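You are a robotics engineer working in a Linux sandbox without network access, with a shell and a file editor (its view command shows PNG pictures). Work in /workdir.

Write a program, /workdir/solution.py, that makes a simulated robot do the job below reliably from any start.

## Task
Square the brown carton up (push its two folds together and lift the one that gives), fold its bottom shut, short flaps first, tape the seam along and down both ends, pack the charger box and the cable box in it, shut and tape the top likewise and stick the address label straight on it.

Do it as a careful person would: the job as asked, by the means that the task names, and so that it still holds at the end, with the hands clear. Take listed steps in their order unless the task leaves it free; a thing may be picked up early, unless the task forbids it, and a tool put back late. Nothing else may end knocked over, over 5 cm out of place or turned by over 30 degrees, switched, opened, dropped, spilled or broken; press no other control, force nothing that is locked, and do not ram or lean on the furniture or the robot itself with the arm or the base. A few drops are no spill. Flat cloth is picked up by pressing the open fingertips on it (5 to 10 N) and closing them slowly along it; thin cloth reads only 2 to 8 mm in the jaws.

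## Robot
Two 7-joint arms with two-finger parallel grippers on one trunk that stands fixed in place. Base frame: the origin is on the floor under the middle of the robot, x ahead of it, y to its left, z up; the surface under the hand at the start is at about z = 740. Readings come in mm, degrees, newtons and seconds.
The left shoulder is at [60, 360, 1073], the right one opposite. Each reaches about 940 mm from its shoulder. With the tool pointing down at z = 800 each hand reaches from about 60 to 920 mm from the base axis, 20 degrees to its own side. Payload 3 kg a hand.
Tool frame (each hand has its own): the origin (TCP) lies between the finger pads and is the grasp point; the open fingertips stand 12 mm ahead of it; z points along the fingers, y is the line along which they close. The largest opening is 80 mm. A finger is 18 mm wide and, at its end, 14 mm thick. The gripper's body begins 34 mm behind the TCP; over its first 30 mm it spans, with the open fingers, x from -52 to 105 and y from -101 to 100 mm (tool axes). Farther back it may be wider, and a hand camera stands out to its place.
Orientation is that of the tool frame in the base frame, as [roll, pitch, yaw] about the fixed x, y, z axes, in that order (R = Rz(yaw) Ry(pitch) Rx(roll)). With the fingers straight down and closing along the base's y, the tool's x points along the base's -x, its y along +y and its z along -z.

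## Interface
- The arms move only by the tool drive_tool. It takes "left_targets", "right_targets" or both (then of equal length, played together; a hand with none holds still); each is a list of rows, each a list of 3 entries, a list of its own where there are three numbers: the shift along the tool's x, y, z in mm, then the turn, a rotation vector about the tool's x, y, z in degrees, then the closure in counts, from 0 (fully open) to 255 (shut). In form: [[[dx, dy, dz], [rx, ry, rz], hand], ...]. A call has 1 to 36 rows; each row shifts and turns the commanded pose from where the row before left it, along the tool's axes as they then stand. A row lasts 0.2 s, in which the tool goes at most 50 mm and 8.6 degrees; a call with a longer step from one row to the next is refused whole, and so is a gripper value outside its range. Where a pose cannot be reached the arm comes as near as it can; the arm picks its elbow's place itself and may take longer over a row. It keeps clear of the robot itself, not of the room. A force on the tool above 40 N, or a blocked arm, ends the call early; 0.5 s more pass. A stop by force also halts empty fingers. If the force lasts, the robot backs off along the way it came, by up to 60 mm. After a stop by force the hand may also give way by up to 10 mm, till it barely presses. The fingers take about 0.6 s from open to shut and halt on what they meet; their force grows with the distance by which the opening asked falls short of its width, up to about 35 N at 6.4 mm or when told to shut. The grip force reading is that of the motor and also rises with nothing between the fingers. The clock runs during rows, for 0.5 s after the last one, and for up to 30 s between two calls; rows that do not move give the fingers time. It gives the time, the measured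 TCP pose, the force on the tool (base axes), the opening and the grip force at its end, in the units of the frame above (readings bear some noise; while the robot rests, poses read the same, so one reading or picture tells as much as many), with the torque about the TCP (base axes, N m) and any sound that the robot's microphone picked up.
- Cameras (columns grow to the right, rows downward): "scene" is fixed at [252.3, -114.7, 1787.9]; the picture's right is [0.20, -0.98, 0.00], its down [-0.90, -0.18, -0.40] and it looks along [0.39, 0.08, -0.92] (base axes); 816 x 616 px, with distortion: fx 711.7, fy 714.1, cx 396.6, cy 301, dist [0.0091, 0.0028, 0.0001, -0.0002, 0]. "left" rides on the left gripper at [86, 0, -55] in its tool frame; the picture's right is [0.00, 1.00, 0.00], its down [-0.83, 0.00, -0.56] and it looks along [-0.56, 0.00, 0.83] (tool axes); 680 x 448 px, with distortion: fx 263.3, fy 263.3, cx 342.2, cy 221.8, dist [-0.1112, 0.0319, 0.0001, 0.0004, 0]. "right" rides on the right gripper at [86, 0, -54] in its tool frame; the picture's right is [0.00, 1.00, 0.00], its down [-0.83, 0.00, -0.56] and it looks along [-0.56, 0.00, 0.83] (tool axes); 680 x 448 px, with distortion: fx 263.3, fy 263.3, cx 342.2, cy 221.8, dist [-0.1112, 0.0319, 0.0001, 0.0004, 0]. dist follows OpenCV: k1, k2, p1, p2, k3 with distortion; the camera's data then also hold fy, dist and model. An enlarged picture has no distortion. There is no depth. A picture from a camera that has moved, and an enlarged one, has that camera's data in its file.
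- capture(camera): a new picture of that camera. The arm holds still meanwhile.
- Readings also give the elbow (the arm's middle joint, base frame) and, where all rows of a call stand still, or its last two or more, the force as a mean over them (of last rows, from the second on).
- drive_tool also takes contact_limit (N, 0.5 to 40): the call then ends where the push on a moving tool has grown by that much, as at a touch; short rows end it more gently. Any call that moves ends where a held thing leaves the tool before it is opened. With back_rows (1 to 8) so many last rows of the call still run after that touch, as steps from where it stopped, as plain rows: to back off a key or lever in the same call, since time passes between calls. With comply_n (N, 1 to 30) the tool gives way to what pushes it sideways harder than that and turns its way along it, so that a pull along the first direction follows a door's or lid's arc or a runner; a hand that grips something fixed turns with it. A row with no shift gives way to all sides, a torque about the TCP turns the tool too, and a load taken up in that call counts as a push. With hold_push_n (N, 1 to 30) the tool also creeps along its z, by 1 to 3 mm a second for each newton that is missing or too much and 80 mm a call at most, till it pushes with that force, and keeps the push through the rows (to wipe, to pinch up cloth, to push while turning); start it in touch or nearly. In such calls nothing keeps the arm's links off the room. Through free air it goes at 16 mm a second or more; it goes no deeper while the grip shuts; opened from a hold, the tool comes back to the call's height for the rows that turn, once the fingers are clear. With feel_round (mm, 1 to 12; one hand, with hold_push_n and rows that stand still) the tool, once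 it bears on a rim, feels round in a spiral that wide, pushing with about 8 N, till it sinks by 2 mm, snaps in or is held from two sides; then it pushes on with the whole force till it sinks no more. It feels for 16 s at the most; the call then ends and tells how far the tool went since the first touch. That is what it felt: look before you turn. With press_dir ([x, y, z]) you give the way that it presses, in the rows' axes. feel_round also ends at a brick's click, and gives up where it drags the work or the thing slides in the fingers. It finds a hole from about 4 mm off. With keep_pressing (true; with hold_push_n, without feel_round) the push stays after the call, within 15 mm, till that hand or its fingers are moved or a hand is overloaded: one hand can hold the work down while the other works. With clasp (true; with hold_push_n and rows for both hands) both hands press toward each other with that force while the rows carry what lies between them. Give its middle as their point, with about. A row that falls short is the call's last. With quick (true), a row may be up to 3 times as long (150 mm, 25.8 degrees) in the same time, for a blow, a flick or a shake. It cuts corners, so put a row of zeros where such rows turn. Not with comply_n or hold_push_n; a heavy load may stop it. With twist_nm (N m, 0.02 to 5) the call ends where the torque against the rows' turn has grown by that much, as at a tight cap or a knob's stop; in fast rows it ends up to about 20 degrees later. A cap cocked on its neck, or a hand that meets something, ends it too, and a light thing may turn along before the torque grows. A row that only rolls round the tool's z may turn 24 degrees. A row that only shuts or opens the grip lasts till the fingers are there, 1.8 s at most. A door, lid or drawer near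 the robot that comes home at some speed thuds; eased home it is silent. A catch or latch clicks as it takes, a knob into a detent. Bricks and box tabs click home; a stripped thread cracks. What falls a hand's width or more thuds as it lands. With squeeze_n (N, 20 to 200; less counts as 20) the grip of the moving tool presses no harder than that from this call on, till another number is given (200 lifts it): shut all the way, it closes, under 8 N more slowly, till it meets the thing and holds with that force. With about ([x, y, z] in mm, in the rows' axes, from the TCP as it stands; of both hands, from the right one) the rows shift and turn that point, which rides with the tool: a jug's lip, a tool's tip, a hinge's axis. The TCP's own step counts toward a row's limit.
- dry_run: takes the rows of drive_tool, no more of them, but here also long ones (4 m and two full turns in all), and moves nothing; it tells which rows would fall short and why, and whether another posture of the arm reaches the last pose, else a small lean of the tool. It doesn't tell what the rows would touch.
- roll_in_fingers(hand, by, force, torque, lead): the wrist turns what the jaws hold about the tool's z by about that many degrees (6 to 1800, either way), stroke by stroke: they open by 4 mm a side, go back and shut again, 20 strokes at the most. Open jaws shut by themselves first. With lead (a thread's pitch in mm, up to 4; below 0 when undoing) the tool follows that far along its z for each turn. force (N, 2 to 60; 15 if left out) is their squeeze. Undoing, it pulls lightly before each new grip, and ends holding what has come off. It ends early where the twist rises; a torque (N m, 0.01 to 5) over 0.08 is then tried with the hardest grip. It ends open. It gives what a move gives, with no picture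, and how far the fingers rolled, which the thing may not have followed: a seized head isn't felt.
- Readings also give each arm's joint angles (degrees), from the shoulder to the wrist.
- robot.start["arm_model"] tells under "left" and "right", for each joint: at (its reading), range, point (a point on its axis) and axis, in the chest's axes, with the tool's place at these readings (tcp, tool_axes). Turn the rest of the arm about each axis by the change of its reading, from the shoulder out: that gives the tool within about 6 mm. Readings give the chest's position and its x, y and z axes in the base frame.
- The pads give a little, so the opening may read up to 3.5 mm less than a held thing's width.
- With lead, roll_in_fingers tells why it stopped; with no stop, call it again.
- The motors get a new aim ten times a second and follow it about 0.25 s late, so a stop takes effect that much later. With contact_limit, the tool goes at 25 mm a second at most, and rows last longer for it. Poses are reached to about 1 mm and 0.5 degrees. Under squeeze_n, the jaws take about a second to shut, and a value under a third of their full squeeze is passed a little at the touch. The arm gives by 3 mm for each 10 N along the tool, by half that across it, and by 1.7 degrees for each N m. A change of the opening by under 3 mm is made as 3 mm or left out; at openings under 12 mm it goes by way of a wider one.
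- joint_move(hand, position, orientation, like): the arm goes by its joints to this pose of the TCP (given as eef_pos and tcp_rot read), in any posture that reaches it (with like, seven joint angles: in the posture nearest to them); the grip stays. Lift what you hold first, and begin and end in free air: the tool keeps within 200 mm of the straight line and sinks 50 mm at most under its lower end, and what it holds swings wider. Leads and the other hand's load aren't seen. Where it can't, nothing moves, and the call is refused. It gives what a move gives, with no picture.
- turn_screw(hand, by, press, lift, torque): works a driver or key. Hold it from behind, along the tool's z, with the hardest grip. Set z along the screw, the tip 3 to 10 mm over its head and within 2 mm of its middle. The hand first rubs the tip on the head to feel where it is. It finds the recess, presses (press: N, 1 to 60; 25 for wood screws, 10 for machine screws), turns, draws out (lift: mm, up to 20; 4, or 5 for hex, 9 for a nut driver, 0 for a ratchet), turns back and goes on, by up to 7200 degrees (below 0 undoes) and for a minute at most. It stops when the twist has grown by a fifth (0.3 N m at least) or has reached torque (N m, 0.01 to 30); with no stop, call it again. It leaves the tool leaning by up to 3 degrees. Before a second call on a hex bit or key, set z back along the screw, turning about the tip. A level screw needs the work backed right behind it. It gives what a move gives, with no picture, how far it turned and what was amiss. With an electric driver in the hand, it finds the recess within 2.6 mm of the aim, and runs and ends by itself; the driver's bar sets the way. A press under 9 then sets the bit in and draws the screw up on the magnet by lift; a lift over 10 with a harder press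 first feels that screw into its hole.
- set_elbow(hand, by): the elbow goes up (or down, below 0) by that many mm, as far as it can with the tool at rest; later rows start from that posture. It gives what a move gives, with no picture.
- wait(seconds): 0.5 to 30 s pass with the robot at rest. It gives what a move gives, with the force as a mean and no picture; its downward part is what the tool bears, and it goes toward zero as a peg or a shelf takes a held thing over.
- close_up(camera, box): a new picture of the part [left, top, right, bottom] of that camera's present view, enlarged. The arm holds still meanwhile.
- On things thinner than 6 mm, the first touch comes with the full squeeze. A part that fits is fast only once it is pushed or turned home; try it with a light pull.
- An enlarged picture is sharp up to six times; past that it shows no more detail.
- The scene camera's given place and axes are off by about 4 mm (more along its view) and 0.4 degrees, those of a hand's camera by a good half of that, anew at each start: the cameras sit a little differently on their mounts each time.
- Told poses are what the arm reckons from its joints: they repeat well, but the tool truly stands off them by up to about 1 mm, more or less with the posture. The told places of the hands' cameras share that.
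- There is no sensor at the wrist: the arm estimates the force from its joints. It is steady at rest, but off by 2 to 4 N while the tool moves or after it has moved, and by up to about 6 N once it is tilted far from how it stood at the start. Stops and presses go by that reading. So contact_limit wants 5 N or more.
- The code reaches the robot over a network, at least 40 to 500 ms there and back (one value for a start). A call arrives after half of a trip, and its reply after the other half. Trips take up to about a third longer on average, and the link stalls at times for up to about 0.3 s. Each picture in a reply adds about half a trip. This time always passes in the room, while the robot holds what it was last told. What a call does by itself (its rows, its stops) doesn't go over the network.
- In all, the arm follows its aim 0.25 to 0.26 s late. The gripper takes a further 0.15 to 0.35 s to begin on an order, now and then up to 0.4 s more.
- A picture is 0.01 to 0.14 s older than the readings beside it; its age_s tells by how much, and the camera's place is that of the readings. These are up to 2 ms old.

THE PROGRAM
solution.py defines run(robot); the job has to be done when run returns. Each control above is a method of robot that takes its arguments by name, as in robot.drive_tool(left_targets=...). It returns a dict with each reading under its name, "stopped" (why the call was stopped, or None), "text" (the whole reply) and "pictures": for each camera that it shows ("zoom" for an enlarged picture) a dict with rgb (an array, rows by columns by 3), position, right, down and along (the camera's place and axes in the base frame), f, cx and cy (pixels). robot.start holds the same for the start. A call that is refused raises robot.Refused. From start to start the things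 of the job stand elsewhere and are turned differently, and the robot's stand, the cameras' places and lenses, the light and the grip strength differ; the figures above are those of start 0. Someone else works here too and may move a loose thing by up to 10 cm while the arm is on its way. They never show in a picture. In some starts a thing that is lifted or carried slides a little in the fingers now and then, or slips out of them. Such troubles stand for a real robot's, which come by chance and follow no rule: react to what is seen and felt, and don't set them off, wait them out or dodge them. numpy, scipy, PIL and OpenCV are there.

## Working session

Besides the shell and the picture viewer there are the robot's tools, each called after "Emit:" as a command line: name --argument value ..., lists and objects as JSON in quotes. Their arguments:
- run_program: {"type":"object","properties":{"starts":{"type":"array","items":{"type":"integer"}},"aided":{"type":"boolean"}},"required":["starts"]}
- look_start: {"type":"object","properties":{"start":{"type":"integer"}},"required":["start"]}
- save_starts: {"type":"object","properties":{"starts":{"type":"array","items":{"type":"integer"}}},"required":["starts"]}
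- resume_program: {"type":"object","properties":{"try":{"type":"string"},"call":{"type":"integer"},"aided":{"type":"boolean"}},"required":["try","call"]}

Start 0 reads:
clock: 0.0
left_eef_pos: [463.5, 268.7, 1055.0]
left_tcp_rot: [-180.0, 0.0, -180.0]
left_force: [0.0, 0.0, 0.0]
left_torque: [0.0, 0.0, 0.0]
left_opening: 80.0
left_grip_force: 0.1
left_joint angles: [5.2, -22.4, 7.3, 144.4, 3.3, 57.9, 10.1]
left_elbow: [14.0, 353.8, 1395.9]
right_eef_pos: [566.6, -223.0, 993.8]
right_tcp_rot: [-180.0, 0.0, 180.0]
right_force: [0.0, 0.0, 0.0]
right_torque: [0.0, 0.0, 0.0]
right_opening: 80.0
right_grip_force: 0.1
right_joint angles: [10.4, 1.5, 4.7, 128.9, -0.1, 49.6, 15.3]
right_elbow: [148.1, -336.9, 1386.9]
chest position: [-0.2, 0.1, 1073.1]
chest axes: [[1.0, 0.0004, 0.0], [-0.0004, 1.0, 0.0], [0.0, 0.0, 1.0]]
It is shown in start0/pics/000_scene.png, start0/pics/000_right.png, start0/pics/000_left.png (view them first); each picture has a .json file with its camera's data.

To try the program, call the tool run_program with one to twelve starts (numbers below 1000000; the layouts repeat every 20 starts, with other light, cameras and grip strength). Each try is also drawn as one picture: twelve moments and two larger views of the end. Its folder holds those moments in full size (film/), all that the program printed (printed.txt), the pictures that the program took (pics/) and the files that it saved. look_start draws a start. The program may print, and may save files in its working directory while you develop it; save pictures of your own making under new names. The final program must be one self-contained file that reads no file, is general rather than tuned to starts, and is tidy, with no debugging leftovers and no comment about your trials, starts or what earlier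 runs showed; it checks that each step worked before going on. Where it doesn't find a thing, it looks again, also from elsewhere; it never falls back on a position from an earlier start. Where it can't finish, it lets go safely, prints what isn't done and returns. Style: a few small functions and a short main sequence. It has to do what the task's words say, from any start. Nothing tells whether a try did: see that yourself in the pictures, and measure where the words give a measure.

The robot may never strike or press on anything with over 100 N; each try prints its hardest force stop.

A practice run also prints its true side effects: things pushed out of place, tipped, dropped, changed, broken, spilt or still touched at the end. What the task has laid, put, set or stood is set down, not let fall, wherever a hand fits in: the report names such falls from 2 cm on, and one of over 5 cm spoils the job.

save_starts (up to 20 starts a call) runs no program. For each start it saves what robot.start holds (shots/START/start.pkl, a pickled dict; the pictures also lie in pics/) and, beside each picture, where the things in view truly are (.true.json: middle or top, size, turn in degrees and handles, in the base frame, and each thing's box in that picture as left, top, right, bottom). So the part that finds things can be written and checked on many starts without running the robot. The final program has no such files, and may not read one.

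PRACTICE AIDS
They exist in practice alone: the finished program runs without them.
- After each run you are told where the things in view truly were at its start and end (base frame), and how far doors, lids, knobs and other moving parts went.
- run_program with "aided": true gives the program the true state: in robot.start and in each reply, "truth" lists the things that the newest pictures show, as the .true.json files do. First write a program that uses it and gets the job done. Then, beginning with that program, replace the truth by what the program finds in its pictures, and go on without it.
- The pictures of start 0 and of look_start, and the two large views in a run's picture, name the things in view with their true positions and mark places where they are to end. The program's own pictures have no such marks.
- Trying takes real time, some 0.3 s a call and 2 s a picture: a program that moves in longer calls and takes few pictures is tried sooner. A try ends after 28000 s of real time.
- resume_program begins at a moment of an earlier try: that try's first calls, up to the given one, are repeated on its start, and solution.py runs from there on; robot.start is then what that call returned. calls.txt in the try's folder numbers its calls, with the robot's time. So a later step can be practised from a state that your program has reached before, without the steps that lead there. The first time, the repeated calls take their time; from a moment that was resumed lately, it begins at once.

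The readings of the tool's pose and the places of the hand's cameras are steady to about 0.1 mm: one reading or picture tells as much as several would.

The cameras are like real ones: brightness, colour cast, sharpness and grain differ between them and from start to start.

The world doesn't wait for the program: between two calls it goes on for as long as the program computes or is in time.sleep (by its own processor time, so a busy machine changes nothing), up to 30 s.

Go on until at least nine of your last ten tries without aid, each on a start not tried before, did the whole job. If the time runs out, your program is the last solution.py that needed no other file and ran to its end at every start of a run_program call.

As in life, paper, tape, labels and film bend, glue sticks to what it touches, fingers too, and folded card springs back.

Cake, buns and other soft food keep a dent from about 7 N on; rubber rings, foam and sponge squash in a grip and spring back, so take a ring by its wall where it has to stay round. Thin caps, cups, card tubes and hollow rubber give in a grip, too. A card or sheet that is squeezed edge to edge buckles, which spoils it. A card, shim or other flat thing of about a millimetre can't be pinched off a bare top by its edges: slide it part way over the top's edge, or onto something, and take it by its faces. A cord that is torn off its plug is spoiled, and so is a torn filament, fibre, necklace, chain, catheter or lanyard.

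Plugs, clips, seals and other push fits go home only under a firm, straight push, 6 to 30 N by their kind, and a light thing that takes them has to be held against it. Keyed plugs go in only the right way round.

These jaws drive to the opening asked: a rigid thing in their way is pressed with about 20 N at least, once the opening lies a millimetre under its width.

```bash
cd /workdir; ls -laR . | head -50; nproc; free -g; python3 -c "import cv2, numpy, scipy; print(cv2.__version__, numpy.__version__, scipy.__version__)"; cat start0/pics/*.json
```

```text
.:
total 16
drwxr-xr-x  4 agent agent 4096 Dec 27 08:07 .
drwxr-xr-x 22 root  root  4096 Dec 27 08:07 ..
drwxr-xr-x  2 agent agent 4096 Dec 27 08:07 pics
drwxr-xr-x  3 agent agent 4096 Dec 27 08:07 start0

./pics:
total 8
drwxr-xr-x 2 agent agent 4096 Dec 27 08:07 .
drwxr-xr-x 4 agent agent 4096 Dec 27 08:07 ..

./start0:
total 12
drwxr-xr-x 3 agent agent 4096 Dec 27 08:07 .
drwxr-xr-x 4 agent agent 4096 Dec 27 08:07 ..
drwxr-xr-x 2 agent agent 4096 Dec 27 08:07 pics

./start0/pics:
total 1444
drwxr-xr-x 2 agent agent   4096 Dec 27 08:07 .
drwxr-xr-x 3 agent agent   4096 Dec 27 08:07 ..
-rw-r--r-- 1 agent agent    271 Jan  1  1970 000_left.json
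-rw-r--r-- 1 agent agent 432547 Jan  1  1970 000_left.png
-rw-r--r-- 1 agent agent    272 Jan  1  1970 000_right.json
-rw-r--r-- 1 agent agent 413158 Jan  1  1970 000_right.png
-rw-r--r-- 1 agent agent    275 Jan  1  1970 000_scene.json
-rw-r--r-- 1 agent agent 609352 Jan  1  1970 000_scene.png
2
               total        used        free      shared  buff/cache   available
Mem:               3           0           3           0           0           3
Swap:              0           0           0
4.12.0 2.3.5 1.16.1
{"position": [377.2, 268.2, 1109.9], "right": [-0.0005, 1.0, 0.0006], "down": [0.8281, 0.0001, 0.5605], "along": [0.5605, 0.0008, -0.8281], "f": 263.3, "cx": 342.2, "cy": 221.8, "fy": 263.3, "dist": [-0.1112, 0.0319, 0.0001, 0.0004, 0], "model": "radial", "age_s": 0.015}{"position": [481.9, -222.7, 1048.4], "right": [0.0004, 1.0, 0.0018], "down": [0.8276, -0.0013, 0.5613], "along": [0.5613, 0.0012, -0.8276], "f": 263.3, "cx": 342.2, "cy": 221.8, "fy": 263.3, "dist": [-0.1112, 0.0319, 0.0001, 0.0004, 0], "model": "radial", "age_s": 0.033}{"position": [252.3, -114.7, 1787.9], "right": [0.1982, -0.9802, 0.0], "down": [-0.8991, -0.1819, -0.3982], "along": [0.3903, 0.0789, -0.9173], "f": 711.7, "cx": 396.6, "cy": 301.0, "fy": 714.1, "dist": [0.0091, 0.0028, 0.0001, -0.0002, 0], "model": "radial", "age_s": 0.056}
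```

View /workdir/start0/pics/000_scene.png

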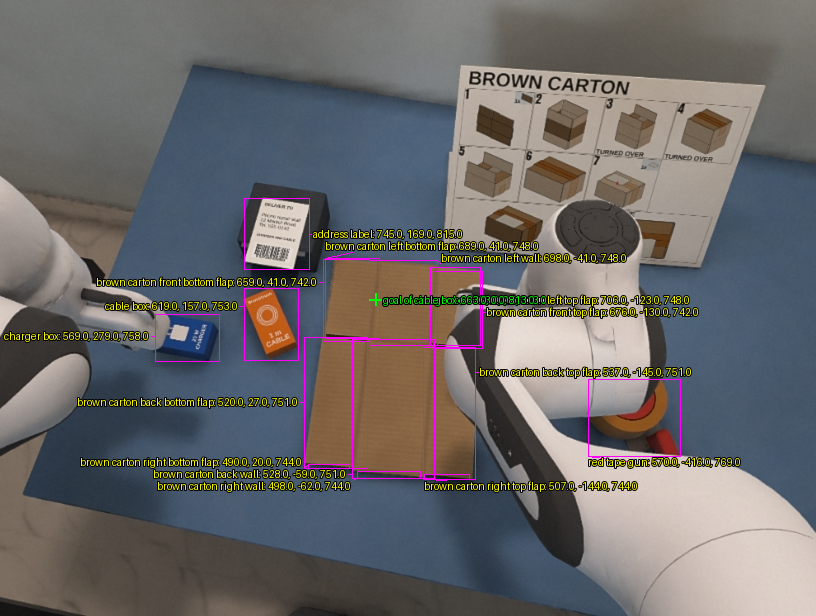

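View /workdir/start0/pics/000_left.png

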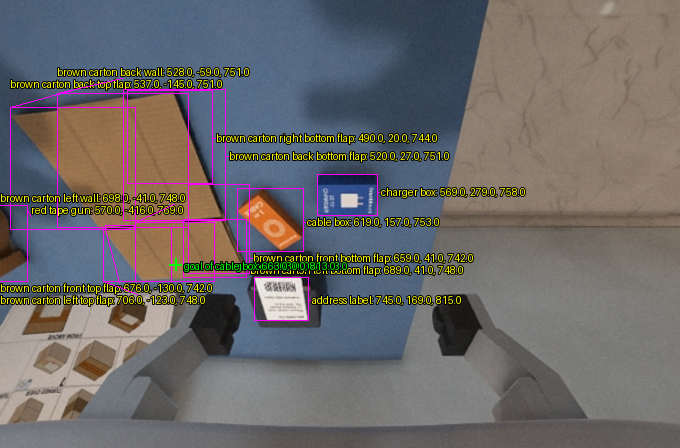

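View /workdir/start0/pics/000_right.png

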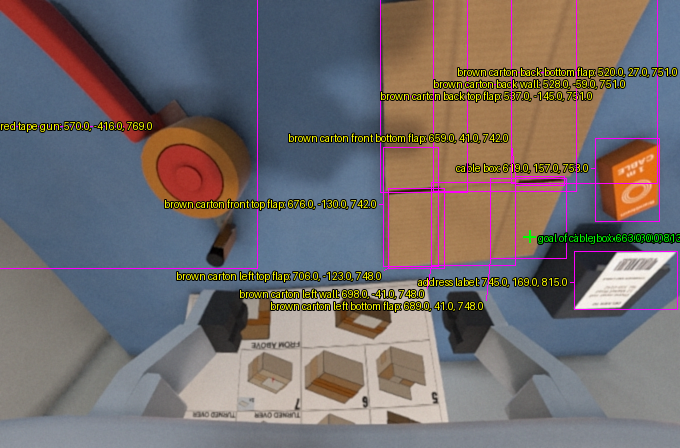

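Emit:
save_starts --starts '[0,1,2,3,4,5,6,7,8,9,10,11,12,13,14,15,16,17,18,19]'

```text
shots/0: start.pkl, pics/000_scene.true.json, pics/000_right.true.json, pics/000_left.true.json
shots/1: start.pkl, pics/000_scene.true.json, pics/000_right.true.json, pics/000_left.true.json
shots/2: start.pkl, pics/000_scene.true.json, pics/000_right.true.json, pics/000_left.true.json
shots/3: start.pkl, pics/000_scene.true.json, pics/000_right.true.json, pics/000_left.true.json
shots/4: start.pkl, pics/000_scene.true.json, pics/000_right.true.json, pics/000_left.true.json
shots/5: start.pkl, pics/000_scene.true.json, pics/000_right.true.json, pics/000_left.true.json
shots/6: start.pkl, pics/000_scene.true.json, pics/000_right.true.json, pics/000_left.true.json
shots/7: start.pkl, pics/000_scene.true.json, pics/000_right.true.json, pics/000_left.true.json
shots/8: start.pkl, pics/000_scene.true.json, pics/000_right.true.json, pics/000_left.true.json
shots/9: start.pkl, pics/000_scene.true.json, pics/000_right.true.json, pics/000_left.true.json
shots/10: start.pkl, pics/000_scene.true.json, pics/000_right.true.json, pics/000_left.true.json
shots/11: start.pkl, pics/000_scene.true.json, pics/000_right.true.json, pics/000_left.true.json
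shots/12: start.pkl, pics/000_scene.true.json, pics/000_right.true.json, pics/000_left.true.json
shots/13: start.pkl, pics/000_scene.true.json, pics/000_right.true.json, pics/000_left.true.json
shots/14: start.pkl, pics/000_scene.true.json, pics/000_right.true.json, pics/000_left.true.json
shots/15: start.pkl, pics/000_scene.true.json, pics/000_right.true.json, pics/000_left.true.json
shots/16: start.pkl, pics/000_scene.true.json, pics/000_right.true.json, pics/000_left.true.json
shots/17: start.pkl, pics/000_scene.true.json, pics/000_right.true.json, pics/000_left.true.json
shots/18: start.pkl, pics/000_scene.true.json, pics/000_right.true.json, pics/000_left.true.json
shots/19: start.pkl, pics/000_scene.true.json, pics/000_right.true.json, pics/000_left.true.json
```

```bash
cd /workdir; ls shots/0 shots/0/pics; cat shots/0/pics/000_scene.true.json | python3 -m json.tool --compact | cut -c1-8000; python3 -c "
import pickle
s=pickle.load(open('shots/0/start.pkl','rb'))
for k,v in s.items():
    if k=='pictures':
        for c,p in v.items(): print(c,{a:(b if a!='rgb' else b.shape) for a,b in p.items()})
    else: print(k,v)
"
```

```text
shots/0:
pics
start.pkl

shots/0/pics:
000_left.json
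000_left.png
000_left.true.json
000_right.json
000_right.png
000_right.true.json
000_scene.json
000_scene.png
000_scene.true.json
{"time_s":0.0,"things":[{"name":"charger box","centre":[569.0,279.0,758.0],"size":[52.0,85.0,36.0],"yaw":1.0,"tilt":0,"foot_top_z":[740.0,776.0],"box":[155,314,219,361]},{"name":"brown carton inside","top":[663.0,0.0,813.0],"size":[188.0,128.0],"yaw":-174.0},{"name":"cable box","centre":[619.0,157.0,753.0],"size":[48.0,100.0,26.0],"yaw":-54.0,"tilt":0,"foot_top_z":[740.0,766.0],"box":[244,288,298,360]},{"name":"address label","centre":[745.0,169.0,815.0],"size":[76.0,114.0,0.0],"yaw":-89.0,"tilt":0,"foot_top_z":[814.0,816.0],"box":[244,198,309,269]},{"name":"brown carton back top flap","centre":[537.0,-145.0,751.0],"handles":[[540.0,-172.0,751.0]],"moves":"turns","axis":[0.99,0.1,0.0],"pivot":[534.0,-109.0,751.0],"now":0.0,"shut_open":[90.0,0.0],"box":[423,347,475,479]},{"name":"brown carton right top flap","centre":[507.0,-144.0,744.0],"handles":[[510.0,-171.0,744.0]],"moves":"turns","axis":[-0.99,-0.1,0.03],"pivot":[503.0,-108.0,744.0],"now":-0.0,"shut_open":[90.0,0.0],"box":[424,474,469,479]},{"name":"red tape gun","centre":[570.0,-416.0,769.0],"size":[307.0,125.0,58.0],"yaw":28.0,"tilt":0,"foot_top_z":[740.0,798.0],"handles":[[495.0,-475.0,769.0]],"box":[588,379,680,456]},{"name":"brown carton front top flap","centre":[676.0,-130.0,742.0],"handles":[[679.0,-158.0,742.0]],"moves":"turns","axis":[-0.99,-0.1,0.0],"pivot":[673.0,-95.0,742.0],"now":0.0,"shut_open":[90.0,0.0],"box":[433,271,482,348]},{"name":"brown carton back wall","centre":[528.0,-59.0,751.0],"moves":"turns","axis":[-0.1,0.99,0.0],"pivot":[429.0,-69.0,749.0],"now":178.0,"shut_open":[90.0,0.0],"box":[352,339,434,478]},{"name":"brown carton left top flap","centre":[706.0,-123.0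,748.0],"handles":[[709.0,-151.0,748.0]],"moves":"turns","axis":[0.99,0.1,-0.03],"pivot":[702.0,-88.0,748.0],"now":0.0,"shut_open":[90.0,0.0],"box":[430,267,480,345]},{"name":"brown carton right wall","centre":[498.0,-62.0,744.0],"moves":"turns","axis":[-0.1,0.99,0.0],"pivot":[568.0,-55.0,743.0],"now":2.0,"shut_open":[90.0,0.0],"box":[357,471,420,478]},{"name":"brown carton left wall","centre":[698.0,-41.0,748.0],"moves":"turns","axis":[-0.1,0.99,0.0],"pivot":[628.0,-49.0,749.0],"now":2.0,"shut_open":[90.0,0.0],"box":[369,260,437,345]},{"name":"brown carton back bottom flap","centre":[520.0,27.0,751.0],"handles":[[485.0,51.0,751.0]],"moves":"turns","axis":[-0.99,-0.1,0.0],"pivot":[523.0,-9.0,751.0],"now":0.0,"shut_open":[90.0,0.0],"box":[304,337,367,468]},{"name":"brown carton right bottom flap","centre":[490.0,20.0,744.0],"handles":[[509.0,49.0,743.0]],"moves":"turns","axis":[0.99,0.1,-0.03],"pivot":[494.0,-15.0,744.0],"now":-0.0,"shut_open":[90.0,0.0],"box":[308,464,349,468]},{"name":"brown carton front bottom flap","centre":[659.0,41.0,742.0],"handles":[[688.0,72.0,742.0]],"moves":"turns","axis":[0.99,0.1,0.0],"pivot":[662.0,6.0,742.0],"now":0.0,"shut_open":[90.0,0.0],"box":[323,259,369,341]},{"name":"brown carton left bottom flap","centre":[689.0,41.0,748.0],"handles":[[664.0,65.0,749.0]],"moves":"turns","axis":[-0.99,-0.1,0.03],"pivot":[693.0,5.0,748.0],"now":0.0,"shut_open":[90.0,0.0],"box":[325,258,379,338]}]}
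stopped None
text clock: 0.0
left_eef_pos: [463.5, 268.7, 1055.0]
left_tcp_rot: [-180.0, 0.0, -180.0]
left_force: [0.0, 0.0, 0.0]
left_torque: [0.0, 0.0, 0.0]
left_opening: 80.0
left_grip_force: 0.1
left_joint angles: [5.2, -22.4, 7.3, 144.4, 3.3, 57.9, 10.1]
left_elbow: [14.0, 353.8, 1395.9]
right_eef_pos: [566.6, -223.0, 993.8]
right_tcp_rot: [-180.0, 0.0, 180.0]
right_force: [0.0, 0.0, 0.0]
right_torque: [0.0, 0.0, 0.0]
right_opening: 80.0
right_grip_force: 0.1
right_joint angles: [10.4, 1.5, 4.7, 128.9, -0.1, 49.6, 15.3]
right_elbow: [148.1, -336.9, 1386.9]
chest position: [-0.2, 0.1, 1073.1]
chest axes: [[1.0, 0.0004, 0.0], [-0.0004, 1.0, 0.0], [0.0, 0.0, 1.0]]
clock 0.0
left_eef_pos [463.5, 268.7, 1055.0]
left_tcp_rot [-180.0, 0.0, -180.0]
left_force [0.0, 0.0, 0.0]
left_torque [0.0, 0.0, 0.0]
left_opening 80.0
left_grip_force 0.1
left_joint angles [5.2, -22.4, 7.3, 144.4, 3.3, 57.9, 10.1]
left_elbow [14.0, 353.8, 1395.9]
right_eef_pos [566.6, -223.0, 993.8]
right_tcp_rot [-180.0, 0.0, 180.0]
right_force [0.0, 0.0, 0.0]
right_torque [0.0, 0.0, 0.0]
right_opening 80.0
right_grip_force 0.1
right_joint angles [10.4, 1.5, 4.7, 128.9, -0.1, 49.6, 15.3]
right_elbow [148.1, -336.9, 1386.9]
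chest position [-0.2, 0.1, 1073.1]
chest axes [[1.0, 0.0004, 0.0], [-0.0004, 1.0, 0.0], [0.0, 0.0, 1.0]]
scene {'position': array([ 252.3, -114.7, 1787.9]), 'right': array([ 0.1982, -0.9802,  0.    ]), 'down': array([-0.8991, -0.1819, -0.3982]), 'along': array([ 0.3903,  0.0789, -0.9173]), 'f': 711.7, 'cx': 396.6, 'cy': 301.0, 'fy': 714.1, 'dist': array([ 0.0091,  0.0028,  0.0001, -0.0002,  0.    ]), 'model': 'radial', 'age_s': 0.056, 'rgb': (616, 816, 3)}
right {'position': array([ 481.9, -222.7, 1048.4]), 'right': array([4.0e-04, 1.0e+00, 1.8e-03]), 'down': array([ 0.8276, -0.0013,  0.5613]), 'along': array([ 0.5613,  0.0012, -0.8276]), 'f': 263.3, 'cx': 342.2, 'cy': 221.8, 'fy': 263.3, 'dist': array([-1.112e-01,  3.190e-02,  1.000e-04,  4.000e-04,  0.000e+00]), 'model': 'radial', 'age_s': 0.033, 'rgb': (448, 680, 3)}
left {'position': array([ 377.2,  268.2, 1109.9]), 'right': array([-5.e-04,  1.e+00,  6.e-04]), 'down': array([8.281e-01, 1.000e-04, 5.605e-01]), 'along': array([ 5.605e-01,  8.000e-04, -8.281e-01]), 'f': 263.3, 'cx': 342.2, 'cy': 221.8, 'fy': 263.3, 'dist': array([-1.112e-01,  3.190e-02,  1.000e-04,  4.000e-04,  0.000e+00]), 'model': 'radial', 'age_s': 0.015, 'rgb': (448, 680, 3)}
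arm_model {'left': {'at': [5.16, -22.38, 7.27, 144.36, 3.29, 57.94, 10.12], 'range': [[-164.0, 164.0], [-99.0, 99.0], [-164.0, 164.0], [6.0, 174.0], [-164.0, 164.0], [-33.0, 179.0], [-209.0, 119.0]], 'point': [[60.0, 360.0, 0.0], [60.0, 360.0, 0.0], [-59.8, 370.8, 292.2], [14.6, 353.6, 323.4], [377.1, 284.0, 189.1], [377.1, 284.0, 189.1], [463.6, 268.5, 82.0]], 'axis': [[0.0, 0.0, -1.0], [0.0899, 0.996, 0.0], [0.3793, -0.0342, -0.9247], [0.2056, 0.9774, 0.0482], [-0.8339, 0.1492, 0.5313], [0.1759, 0.9844, -0.0005], [0.0007, 0.0004, 1.0]], 'slides': [False, False, False, False, False, False, False], 'tcp': [463.5, 268.4, -18.0], 'tool_axes': [[-1.0, 0.0001, 0.0007], [0.0001, 1.0, -0.0004], [-0.0007, -0.0004, -1.0]]}, 'right': {'at': [10.37, 1.49, 4.75, 128.9, -0.12, 49.6, 15.26], 'range': [[-164.0, 164.0], [-99.0, 99.0], [-164.0, 164.0], [6.0, 174.0], [-164.0, 164.0], [-33.0, 179.0], [-209.0, 119.0]], 'point': [[60.0, -360.0, 0.0], [60.0, -360.0, 0.0], [68.1, -358.5, 315.9], [147.7, -337.0, 313.8], [481.6, -246.4, 127.8], [481.6, -246.4, 127.8], [566.5, -223.3, 20.8]], 'axis': [[0.0, 0.0, 1.0], [-0.1801, 0.9837, 0.0], [0.0256, 0.0047, 0.9997], [-0.2608, 0.9654, 0.0022], [0.7349, 0.2, -0.648], [-0.2622, 0.965, 0.0005], [0.0, 0.0006, -1.0]], 'slides': [False, False, False, False, False, False, False], 'tcp': [566.5, -223.2, -79.2], 'tool_axes': [[-1.0, 0.001, 0.0], [0.001, 1.0, 0.0006], [0.0, 0.0006, -1.0]]}}
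```

```bash
cd /workdir; python3 -c "
import pickle, numpy as np, cv2
ims=[]
for i in range(20):
    s=pickle.load(open(f'shots/{i}/start.pkl','rb'))
    im=s['pictures']['scene']['rgb'][:,:,::-1].copy()
    cv2.putText(im,str(i),(10,40),0,1.4,(0,255,255),3)
    ims.append(cv2.resize(im,(490,370),interpolation=cv2.INTER_AREA))
cv2.imwrite('pics/all_scene.png',np.vstack([np.hstack(ims[r*4:r*4+4]) for r in range(5)]))
"
```

```text
(no output)
```

View /workdir/pics/all_scene.png

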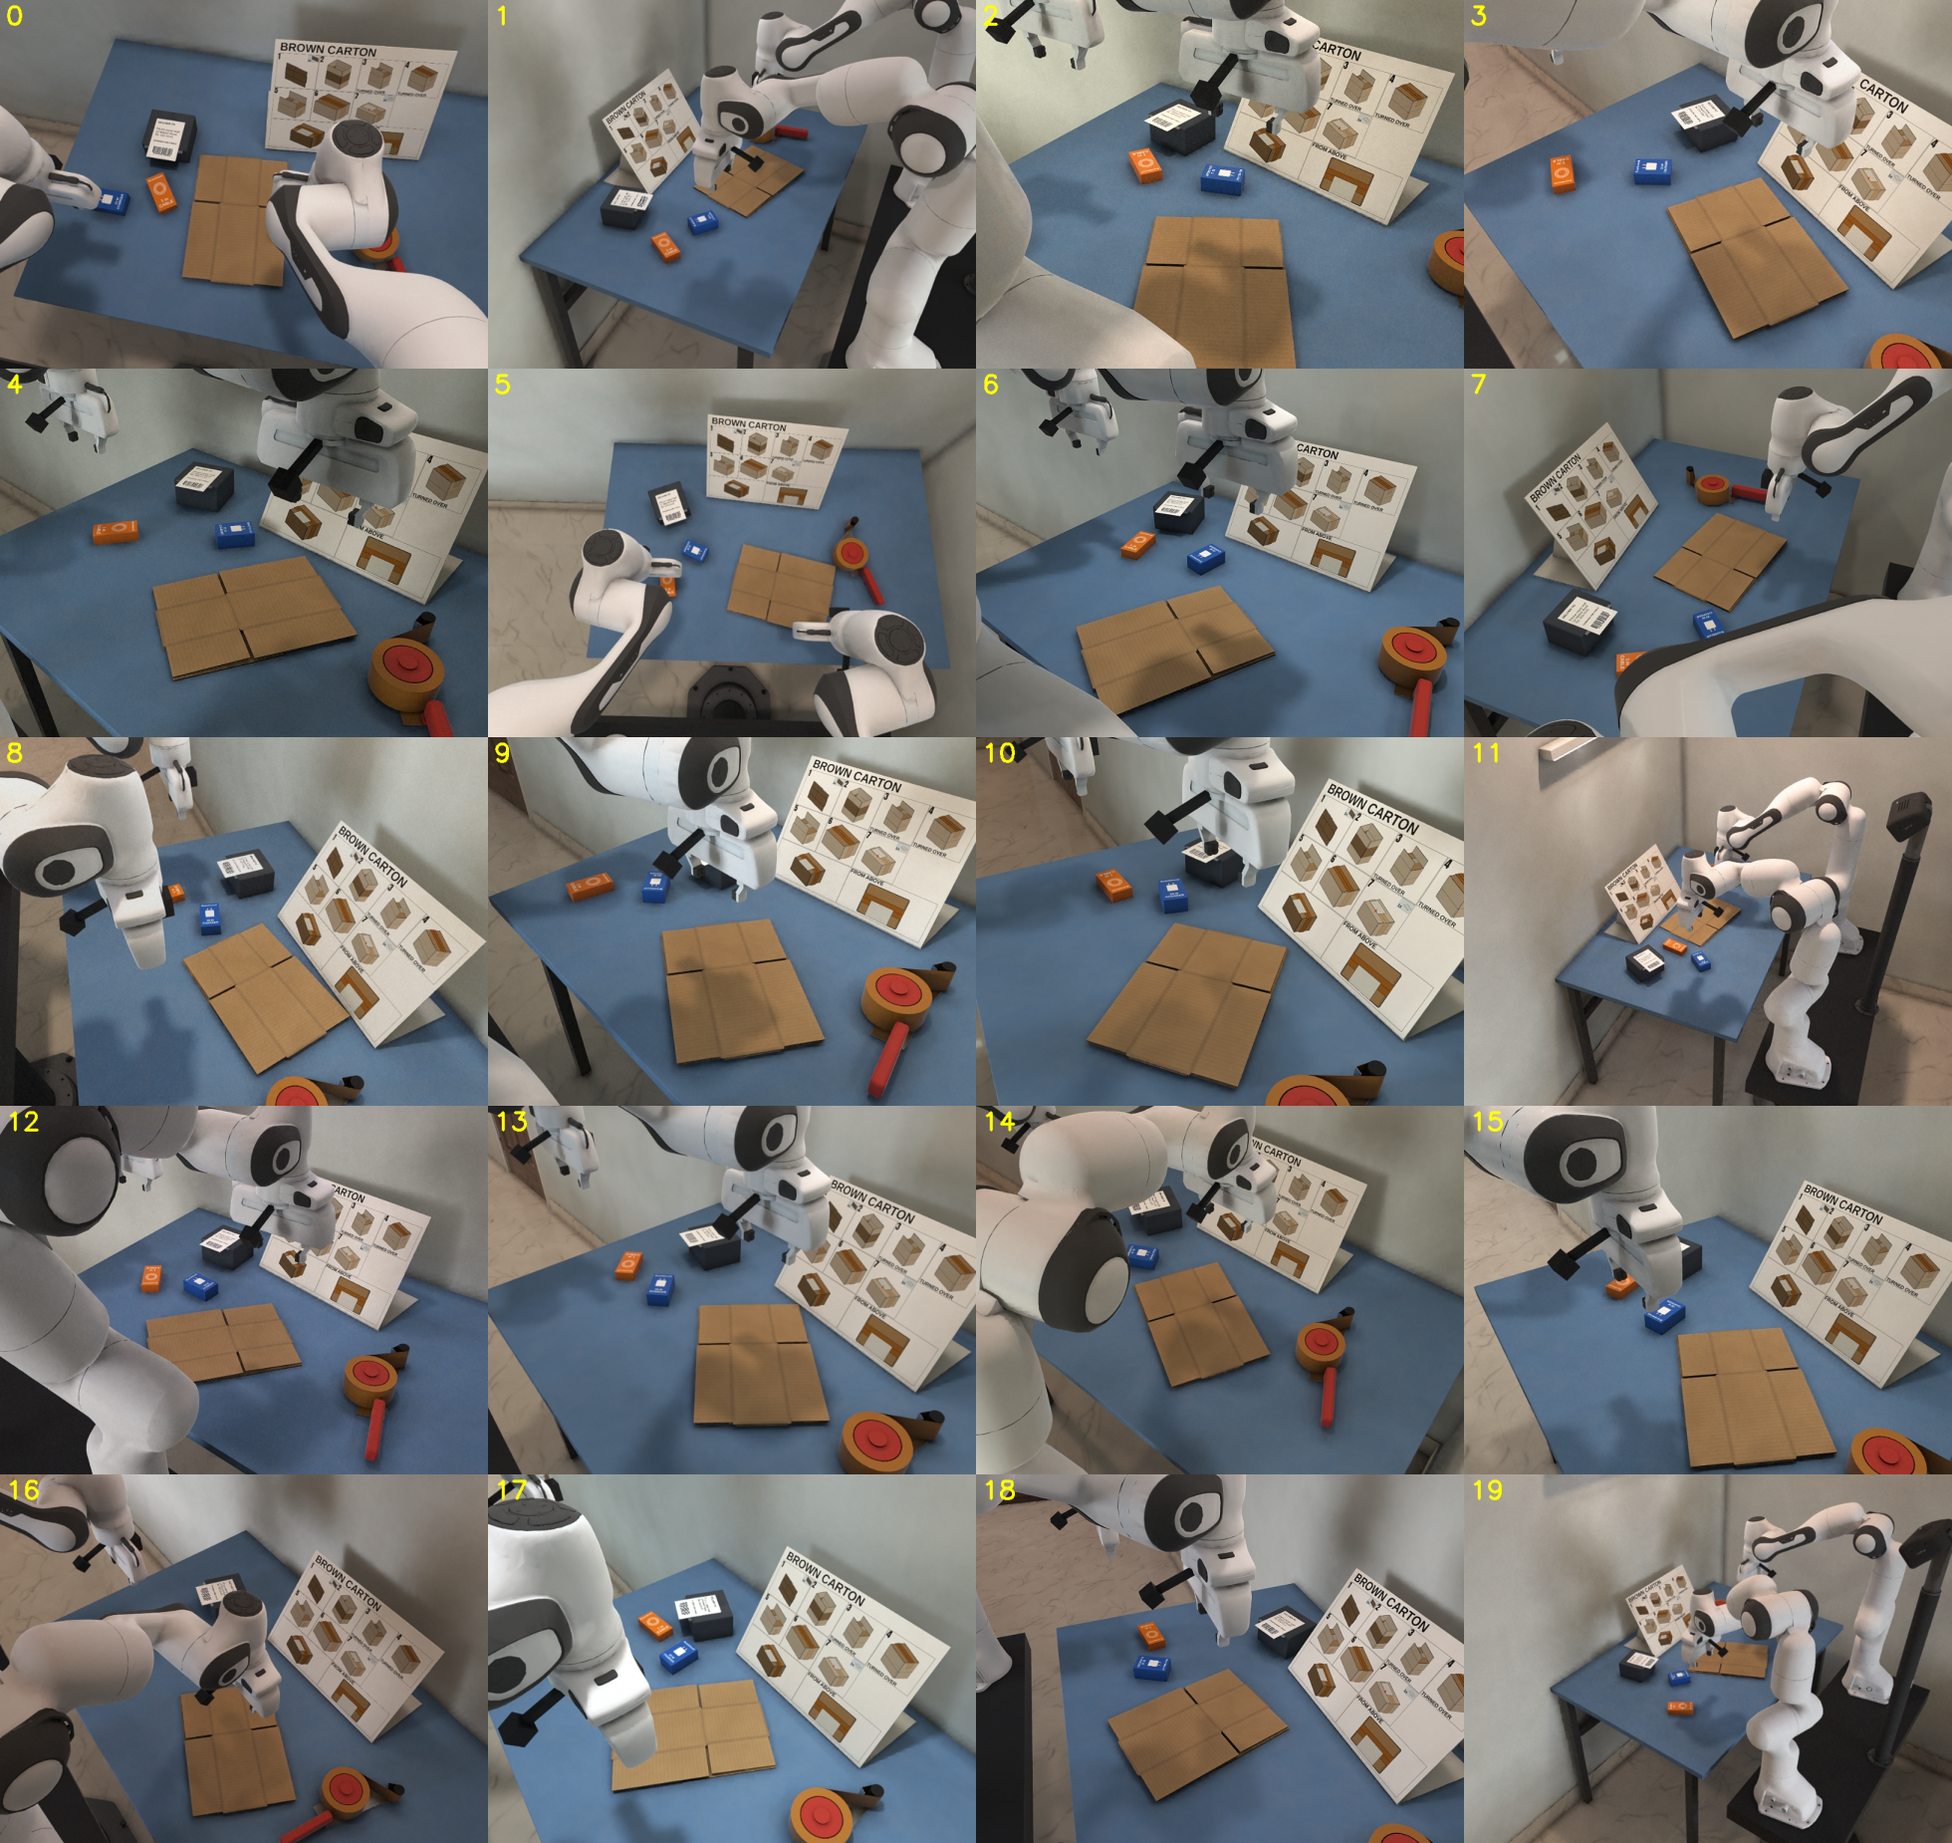

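```bash
cd /workdir; cat > tab.py <<'E'
import json,pickle,numpy as np
for i in range(20):
    T={}
    for c in ('scene','left','right'):
        for t in json.load(open(f'shots/{i}/pics/000_{c}.true.json'))['things']: T[t['name']]=t
    s=pickle.load(open(f'shots/{i}/start.pkl','rb'))
    print('==',i,'L',s['left_eef_pos'],s['left_tcp_rot'][2],'R',s['right_eef_pos'],s['right_tcp_rot'][2],'chest',s['chest position'], 'scene',s['pictures']['scene']['position'],s['pictures']['scene']['f'])
    o=''
    for n in ('brown carton inside','charger box','cable box','address label','red tape gun'):
        t=T.get(n)
        if t: o+=f" {n[:12]} {[int(x) for x in t.get('centre',t.get('top'))]} {[int(x) for x in t['size']]} y{t['yaw']:.0f}|"
    print(o)
E
python3 tab.py
```

```text
== 0 L [463.5, 268.7, 1055.0] -180.0 R [566.6, -223.0, 993.8] 180.0 chest [-0.2, 0.1, 1073.1] scene [ 252.3 -114.7 1787.9] 711.7
 brown carton [663, 0, 813] [188, 128] y-174| charger box [569, 279, 758] [52, 85, 36] y1| cable box [619, 157, 753] [48, 100, 26] y-54| address labe [745, 169, 815] [76, 114, 0] y-89| red tape gun [570, -416, 769] [307, 125, 58] y28|
== 1 L [526.0, 245.5, 1082.0] 179.9 R [597.9, -290.9, 1019.1] 180.0 chest [0.2, 0.0, 1072.9] scene [ 117.9 1142.1 1828.4] 834.2
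 brown carton [586, -108, 813] [188, 128] y-107| charger box [653, 101, 758] [52, 85, 36] y-41| cable box [710, 241, 753] [48, 100, 26] y-124| address labe [876, 153, 815] [76, 114, 0] y-79| red tape gun [645, -484, 769] [307, 125, 58] y7|
== 2 L [479.0, 76.6, 1056.9] -179.9 R [500.9, -271.6, 1036.3] 180.0 chest [-0.0, -0.1, 1073.1] scene [ -40.9 -580.6 1356.2] 834.2
 brown carton [484, -181, 813] [188, 128] y-149| charger box [693, -116, 758] [52, 85, 36] y-159| cable box [649, 62, 753] [48, 100, 26] y147| address labe [775, 77, 815] [76, 114, 0] y-97|
== 3 L [494.8, 169.2, 1064.3] -180.0 R [620.4, -316.7, 1077.1] 180.0 chest [0.0, 0.1, 1073.0] scene [ 187.8 -631.3 1494.9] 757.5
 brown carton [614, -195, 813] [188, 128] y-108| charger box [616, 23, 758] [52, 85, 36] y47| cable box [456, 166, 753] [48, 100, 26] y154| address labe [795, 62, 815] [76, 114, 0] y-104|
== 4 L [555.6, 143.7, 979.8] 180.0 R [531.7, -433.4, 1061.2] -179.9 chest [0.1, -0.0, 1073.2] scene [  55.7 -690.6 1382.1] 795.2
 brown carton [493, -274, 813] [188, 128] y-34| charger box [738, -102, 758] [52, 85, 36] y-131| cable box [573, 122, 753] [48, 100, 26] y-129| address labe [810, 75, 815] [76, 114, 0] y-72| red tape gun [579, -603, 769] [307, 125, 58] y37|
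== 5 L [605.5, 247.5, 988.5] 180.0 R [469.6, -220.0, 1030.9] 180.0 chest [-0.1, -0.0, 1072.9] scene [ 493.4   36.5 1750.2] 480.4
 brown carton [568, -83, 813] [188, 128] y-103| charger box [717, 146, 758] [52, 85, 36] y157| cable box [605, 235, 753] [48, 100, 26] y-81| address labe [857, 233, 815] [76, 114, 0] y-69| red tape gun [686, -416, 769] [307, 125, 58] y21|
== 6 L [603.2, 236.9, 1020.4] -180.0 R [499.0, -261.0, 1071.9] -179.9 chest [-0.1, 0.1, 1073.0] scene [   9.8 -606.6 1355.3] 703.1
 brown carton [528, -153, 813] [188, 128] y154| charger box [702, -45, 758] [52, 85, 36] y81| cable box [649, 147, 753] [48, 100, 26] y-76| address labe [798, 146, 815] [76, 114, 0] y-70|
== 7 L [420.9, 574.0, 1079.9] 180.0 R [456.5, -318.6, 975.9] -179.9 chest [0.1, 0.1, 1072.9] scene [ 275.   675.8 1671.2] 834.2
 brown carton [576, -255, 813] [188, 128] y-101| charger box [544, -63, 758] [52, 85, 36] y44| cable box [656, 88, 753] [48, 100, 26] y119| address labe [804, 49, 815] [76, 114, 0] y-93|
== 8 L [648.2, 198.3, 1017.0] -179.9 R [489.8, -223.1, 1032.1] 180.0 chest [-0.0, 0.1, 1073.1] scene [ 483.9 -667.6 1501.1] 647.2
 brown carton [660, -141, 813] [188, 128] y-79| charger box [671, 39, 758] [52, 85, 36] y-14| cable box [580, 174, 753] [48, 100, 26] y94| address labe [802, 161, 815] [76, 114, 0] y-90| red tape gun [639, -507, 769] [307, 125, 58] y30|
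== 9 L [610.8, 183.5, 1011.7] -179.9 R [497.8, -207.1, 977.8] -179.9 chest [-0.0, -0.0, 1072.8] scene [  90.3 -651.  1369.2] 759.9
 brown carton [527, -130, 813] [188, 128] y-123| charger box [603, 125, 758] [52, 85, 36] y133| cable box [490, 240, 753] [48, 100, 26] y-102| address labe [748, 83, 815] [76, 114, 0] y-93|
== 10 L [523.4, 271.1, 1010.5] -179.9 R [605.6, -173.8, 1027.9] 180.0 chest [0.2, 0.0, 1073.0] scene [ 311.7 -656.2 1330.6] 806.7
 brown carton [616, -30, 813] [188, 128] y-139| charger box [675, 171, 758] [52, 85, 36] y-16| cable box [578, 282, 753] [48, 100, 26] y-177| address labe [801, 230, 815] [76, 114, 0] y-70|
== 11 L [497.0, 149.5, 1073.1] -179.9 R [571.9, -374.7, 993.4] -179.9 chest [-0.0, 0.1, 1072.9] scene [ -88.2 1468.4 2202.7] 834.2
 brown carton [621, -187, 813] [188, 128] y-103| charger box [524, 29, 758] [52, 85, 36] y-130| cable box [668, -18, 753] [48, 100, 26] y81| address labe [700, 161, 815] [76, 114, 0] y-116| red tape gun [684, -622, 769] [307, 125, 58] y-9|
== 12 L [639.7, 208.6, 1009.0] 180.0 R [465.0, -361.9, 1080.1] 180.0 chest [-0.0, 0.0, 1072.9] scene [-218.2 -770.3 1543.6] 834.2
 brown carton [577, -202, 813] [188, 128] y140| charger box [635, -15, 758] [52, 85, 36] y-5| cable box [591, 129, 753] [48, 100, 26] y128| address labe [798, 35, 815] [76, 114, 0] y-90| red tape gun [528, -566, 769] [307, 125, 58] y17|
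== 13 L [489.3, 200.3, 1045.4] -180.0 R [616.9, -252.8, 1033.5] -179.9 chest [0.1, -0.0, 1073.1] scene [ 159.6 -667.5 1401.3] 715.9
 brown carton [638, -144, 813] [188, 128] y-129| charger box [599, 78, 758] [52, 85, 36] y-46| cable box [597, 228, 753] [48, 100, 26] y134| address labe [786, 141, 815] [76, 114, 0] y-105|
== 14 L [622.4, 308.0, 1015.2] -179.9 R [646.4, -246.9, 1079.2] 180.0 chest [-0.1, -0.0, 1072.9] scene [  23.5 -710.4 1725.3] 834.2
 brown carton [605, -106, 813] [188, 128] y-120| charger box [671, 66, 758] [52, 85, 36] y-154| cable box [504, 129, 753] [48, 100, 26] y124| address labe [808, 165, 815] [76, 114, 0] y-121|
== 15 L [579.1, 171.0, 1082.3] 180.0 R [457.5, -258.6, 1033.5] 180.0 chest [-0.1, -0.1, 1073.1] scene [ 233.4 -752.9 1381.9] 734.3
 brown carton [648, -210, 813] [188, 128] y-118| charger box [636, -27, 758] [52, 85, 36] y107| cable box [625, 155, 753] [48, 100, 26] y114| address labe [748, 156, 815] [76, 114, 0] y-74|
== 16 L [498.9, 147.8, 1046.3] -179.9 R [550.6, -269.9, 981.8] 180.0 chest [-0.1, -0.0, 1073.0] scene [ 200.7 -738.8 1896.4] 834.2
 brown carton [522, -182, 813] [188, 128] y-116| charger box [678, -17, 758] [52, 85, 36] y-112| cable box [555, 198, 753] [48, 100, 26] y-86| address labe [759, 140, 815] [76, 114, 0] y-109|
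== 17 L [581.2, 320.2, 1083.2] 179.9 R [474.9, -232.5, 1082.8] 180.0 chest [0.1, 0.1, 1073.2] scene [ 418.9 -553.9 1508.6] 675.0
 brown carton [735, -93, 813] [188, 128] y153| charger box [745, 94, 758] [52, 85, 36] y-85| cable box [757, 239, 753] [48, 100, 26] y6| address labe [860, 173, 815] [76, 114, 0] y-113| red tape gun [692, -442, 769] [307, 125, 58] y16|
== 18 L [429.7, 306.6, 1057.8] 179.6 R [542.2, -103.6, 1084.1] 180.0 chest [0.2, -0.1, 1073.1] scene [ 368.3 -620.  1457.4] 691.2
 brown carton [592, 42, 813] [188, 128] y-166| charger box [480, 192, 758] [52, 85, 36] y-118| cable box [508, 335, 753] [48, 100, 26] y-173| address labe [836, 187, 815] [76, 114, 0] y-73|
== 19 L [512.8, 153.3, 978.5] 180.0 R [591.7, -318.0, 1073.5] -180.0 chest [-0.0, -0.1, 1072.9] scene [-377.2 1372.2 2075.8] 834.2
 brown carton [643, -104, 813] [188, 128] y-153| charger box [685, 84, 758] [52, 85, 36] y145| cable box [565, 226, 753] [48, 100, 26] y127| address labe [840, 136, 815] [76, 114, 0] y-78| red tape gun [828, -489, 769] [307, 125, 58] y-1|
```

```bash
cd /workdir; cat > solution.py <<'E'
import numpy as np, cv2, json
def run(robot):
    print(json.dumps(robot.start.get('truth'))[:300])
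    r=robot.close_up(camera='scene', box=[490,100,816,480])
    print(r['text'])
    r=robot.close_up(camera='scene', box=[560,440,816,616])
    print(r['text'])
    print({k:v for k,v in r['pictures']['zoom'].items() if k!='rgb'}, r['pictures']['zoom']['rgb'].shape)
E
```

```text
(no output)
```

Emit:
run_program --starts '[15]' --aided true

```text
start 15: the program ran to its end; ended at 0 s after 2 calls; force stops 0; side effects: none; picture: runs/002_start15/film.png
truly, at the start (base frame, mm): brown carton middle [688.0, -231.0, 742.0], turned -118.0 degrees; charger box middle [636.0, -27.0, 758.0], turned 107.0 degrees; brown carton inside top [648.0, -210.0, 813.0], turned -118.0 degrees; cable box middle [625.0, 155.0, 753.0], turned 114.0 degrees; address label middle [748.0, 156.0, 815.0], turned -74.0 degrees; brown carton back bottom flap middle [546.0, -313.0, 751.0], turned to 0.0 degrees (shut 90.0, open 0.0); brown carton right bottom flap middle [535.0, -342.0, 744.0], turned to -0.0 degrees (shut 90.0, open 0.0); brown carton front bottom flap middle [612.0, -190.0, 742.0], turned to 0.0 degrees (shut 90.0, open 0.0); brown carton back wall middle [622.0, -354.0, 751.0], turned to 178.0 degrees (shut 90.0, open 0.0); brown carton left bottom flap middle [629.0, -165.0, 748.0], turned to 0.0 degrees (shut 90.0, open 0.0); brown carton right wall middle [607.0, -381.0, 744.0], turned to 2.0 degrees (shut 90.0, open 0.0); label feeder middle [773.0, 163.0, 777.0], turned -74.0 degrees; brown carton left wall middle [702.0, -204.0, 748.0], turned to 2.0 degrees (shut 90.0, open 0.0); brown carton back top flap middle [698.0, -395.0, 751.0], turned to 0.0 degrees (shut 90.0, open 0.0); brown carton right top flap middle [680.0, -420.0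, 744.0], turned to -0.0 degrees (shut 90.0, open 0.0); brown carton front top flap middle [764.0, -272.0, 742.0], turned to 0.0 degrees (shut 90.0, open 0.0)
truly, at the end (base frame, mm): brown carton middle [688.0, -231.0, 742.0], turned -118.0 degrees; charger box middle [636.0, -27.0, 758.0], turned 107.0 degrees; brown carton inside top [648.0, -210.0, 813.0], turned -118.0 degrees; cable box middle [625.0, 155.0, 753.0], turned 114.0 degrees; address label middle [748.0, 156.0, 815.0], turned -74.0 degrees; brown carton back bottom flap middle [546.0, -313.0, 751.0], turned to 0.0 degrees (shut 90.0, open 0.0); brown carton right bottom flap middle [535.0, -342.0, 744.0], turned to -0.0 degrees (shut 90.0, open 0.0); brown carton front bottom flap middle [612.0, -190.0, 742.0], turned to 0.0 degrees (shut 90.0, open 0.0); brown carton back wall middle [622.0, -354.0, 751.0], turned to 178.0 degrees (shut 90.0, open 0.0); brown carton left bottom flap middle [629.0, -165.0, 748.0], turned to 0.0 degrees (shut 90.0, open 0.0); brown carton right wall middle [607.0, -381.0, 744.0], turned to 2.0 degrees (shut 90.0, open 0.0); label feeder middle [773.0, 163.0, 777.0], turned -74.0 degrees; brown carton left wall middle [702.0, -204.0, 748.0], turned to 2.0 degrees (shut 90.0, open 0.0); brown carton back top flap middle [698.0, -395.0, 751.0], turned to 0.0 degrees (shut 90.0, open 0.0); brown carton right top flap middle [680.0, -420.0, 744.0], turned to -0.0 degrees (shut 90.0, open 0.0); brown carton front top flap middle [764.0, -272.0, 742.0], turned to 0.0 degrees (shut 90.0, open 0.0)
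truly, parts that move: brown carton back bottom flap turns from 90 (shut) to 0 (open) degrees: 0 at the start, 0 to 0 on the way, 0 at the end; brown carton right bottom flap turns from 90 (shut) to 0 (open) degrees: -0 at the start, -0 to -0 on the way, -0 at the end; brown carton front bottom flap turns from 90 (shut) to 0 (open) degrees: 0 at the start, 0 to 0 on the way, 0 at the end; brown carton back wall turns from 90 (shut) to 0 (open) degrees: 178 at the start, 178 to 178 on the way, 178 at the end; brown carton left bottom flap turns from 90 (shut) to 0 (open) degrees: 0 at the start, 0 to 0 on the way, 0 at the end; brown carton right wall turns from 90 (shut) to 0 (open) degrees: 2 at the start, 2 to 2 on the way, 2 at the end; brown carton left wall turns from 90 (shut) to 0 (open) degrees: 2 at the start, 2 to 2 on the way, 2 at the end; brown carton back top flap turns from 90 (shut) to 0 (open) degrees: 0 at the start, 0 to 0 on the way, 0 at the end
[{"name": "brown carton", "centre": [688.0, -231.0, 742.0], "size": [200.0, 101.0, 4.0], "yaw": -118.0, "tilt": 0, "foot_top_z": [740.0, 743.0]}, {"name": "charger box", "centre": [636.0, -27.0, 758.0], "size": [52.0, 85.0, 36.0], "yaw": 107.0, "tilt": 0, "foot_top_z": [740.0, 776.0]}, {"name": "bro
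1.62 times; it has an f, cx and cy of its own
3.20 times; it has an f, cx and cy of its own
{'position': array([ 233.4, -752.9, 1381.9]), 'right': array([ 0.8163, -0.5777,  0.    ]), 'down': array([-0.3207, -0.4532, -0.8317]), 'along': array([ 0.4805,  0.6789, -0.5552]), 'f': 2349.7, 'cx': -521.9, 'cy': -398.5, 'age_s': 0.03} (612, 816, 3)
```

```bash
cd /workdir; ls -R runs/002_start15; cat runs/002_start15/calls.txt
```

```text
runs/002_start15:
calls.txt
film
film.png
pics
printed.txt
solution.py

runs/002_start15/film:
00_0s.png
01_0s.png
02_0s.png
03_0s.png
04_0s.png
05_0s.png
06_0s.png
07_0s.png
08_0s.png
09_0s.png
10_0s.png
11_0s.png

runs/002_start15/pics:
000_left.json
000_left.png
000_right.json
000_right.png
000_scene.json
000_scene.png
001_zoom.json
001_zoom.png
002_zoom.json
002_zoom.png
1 0.1 s close_up
2 0.3 s close_up
```

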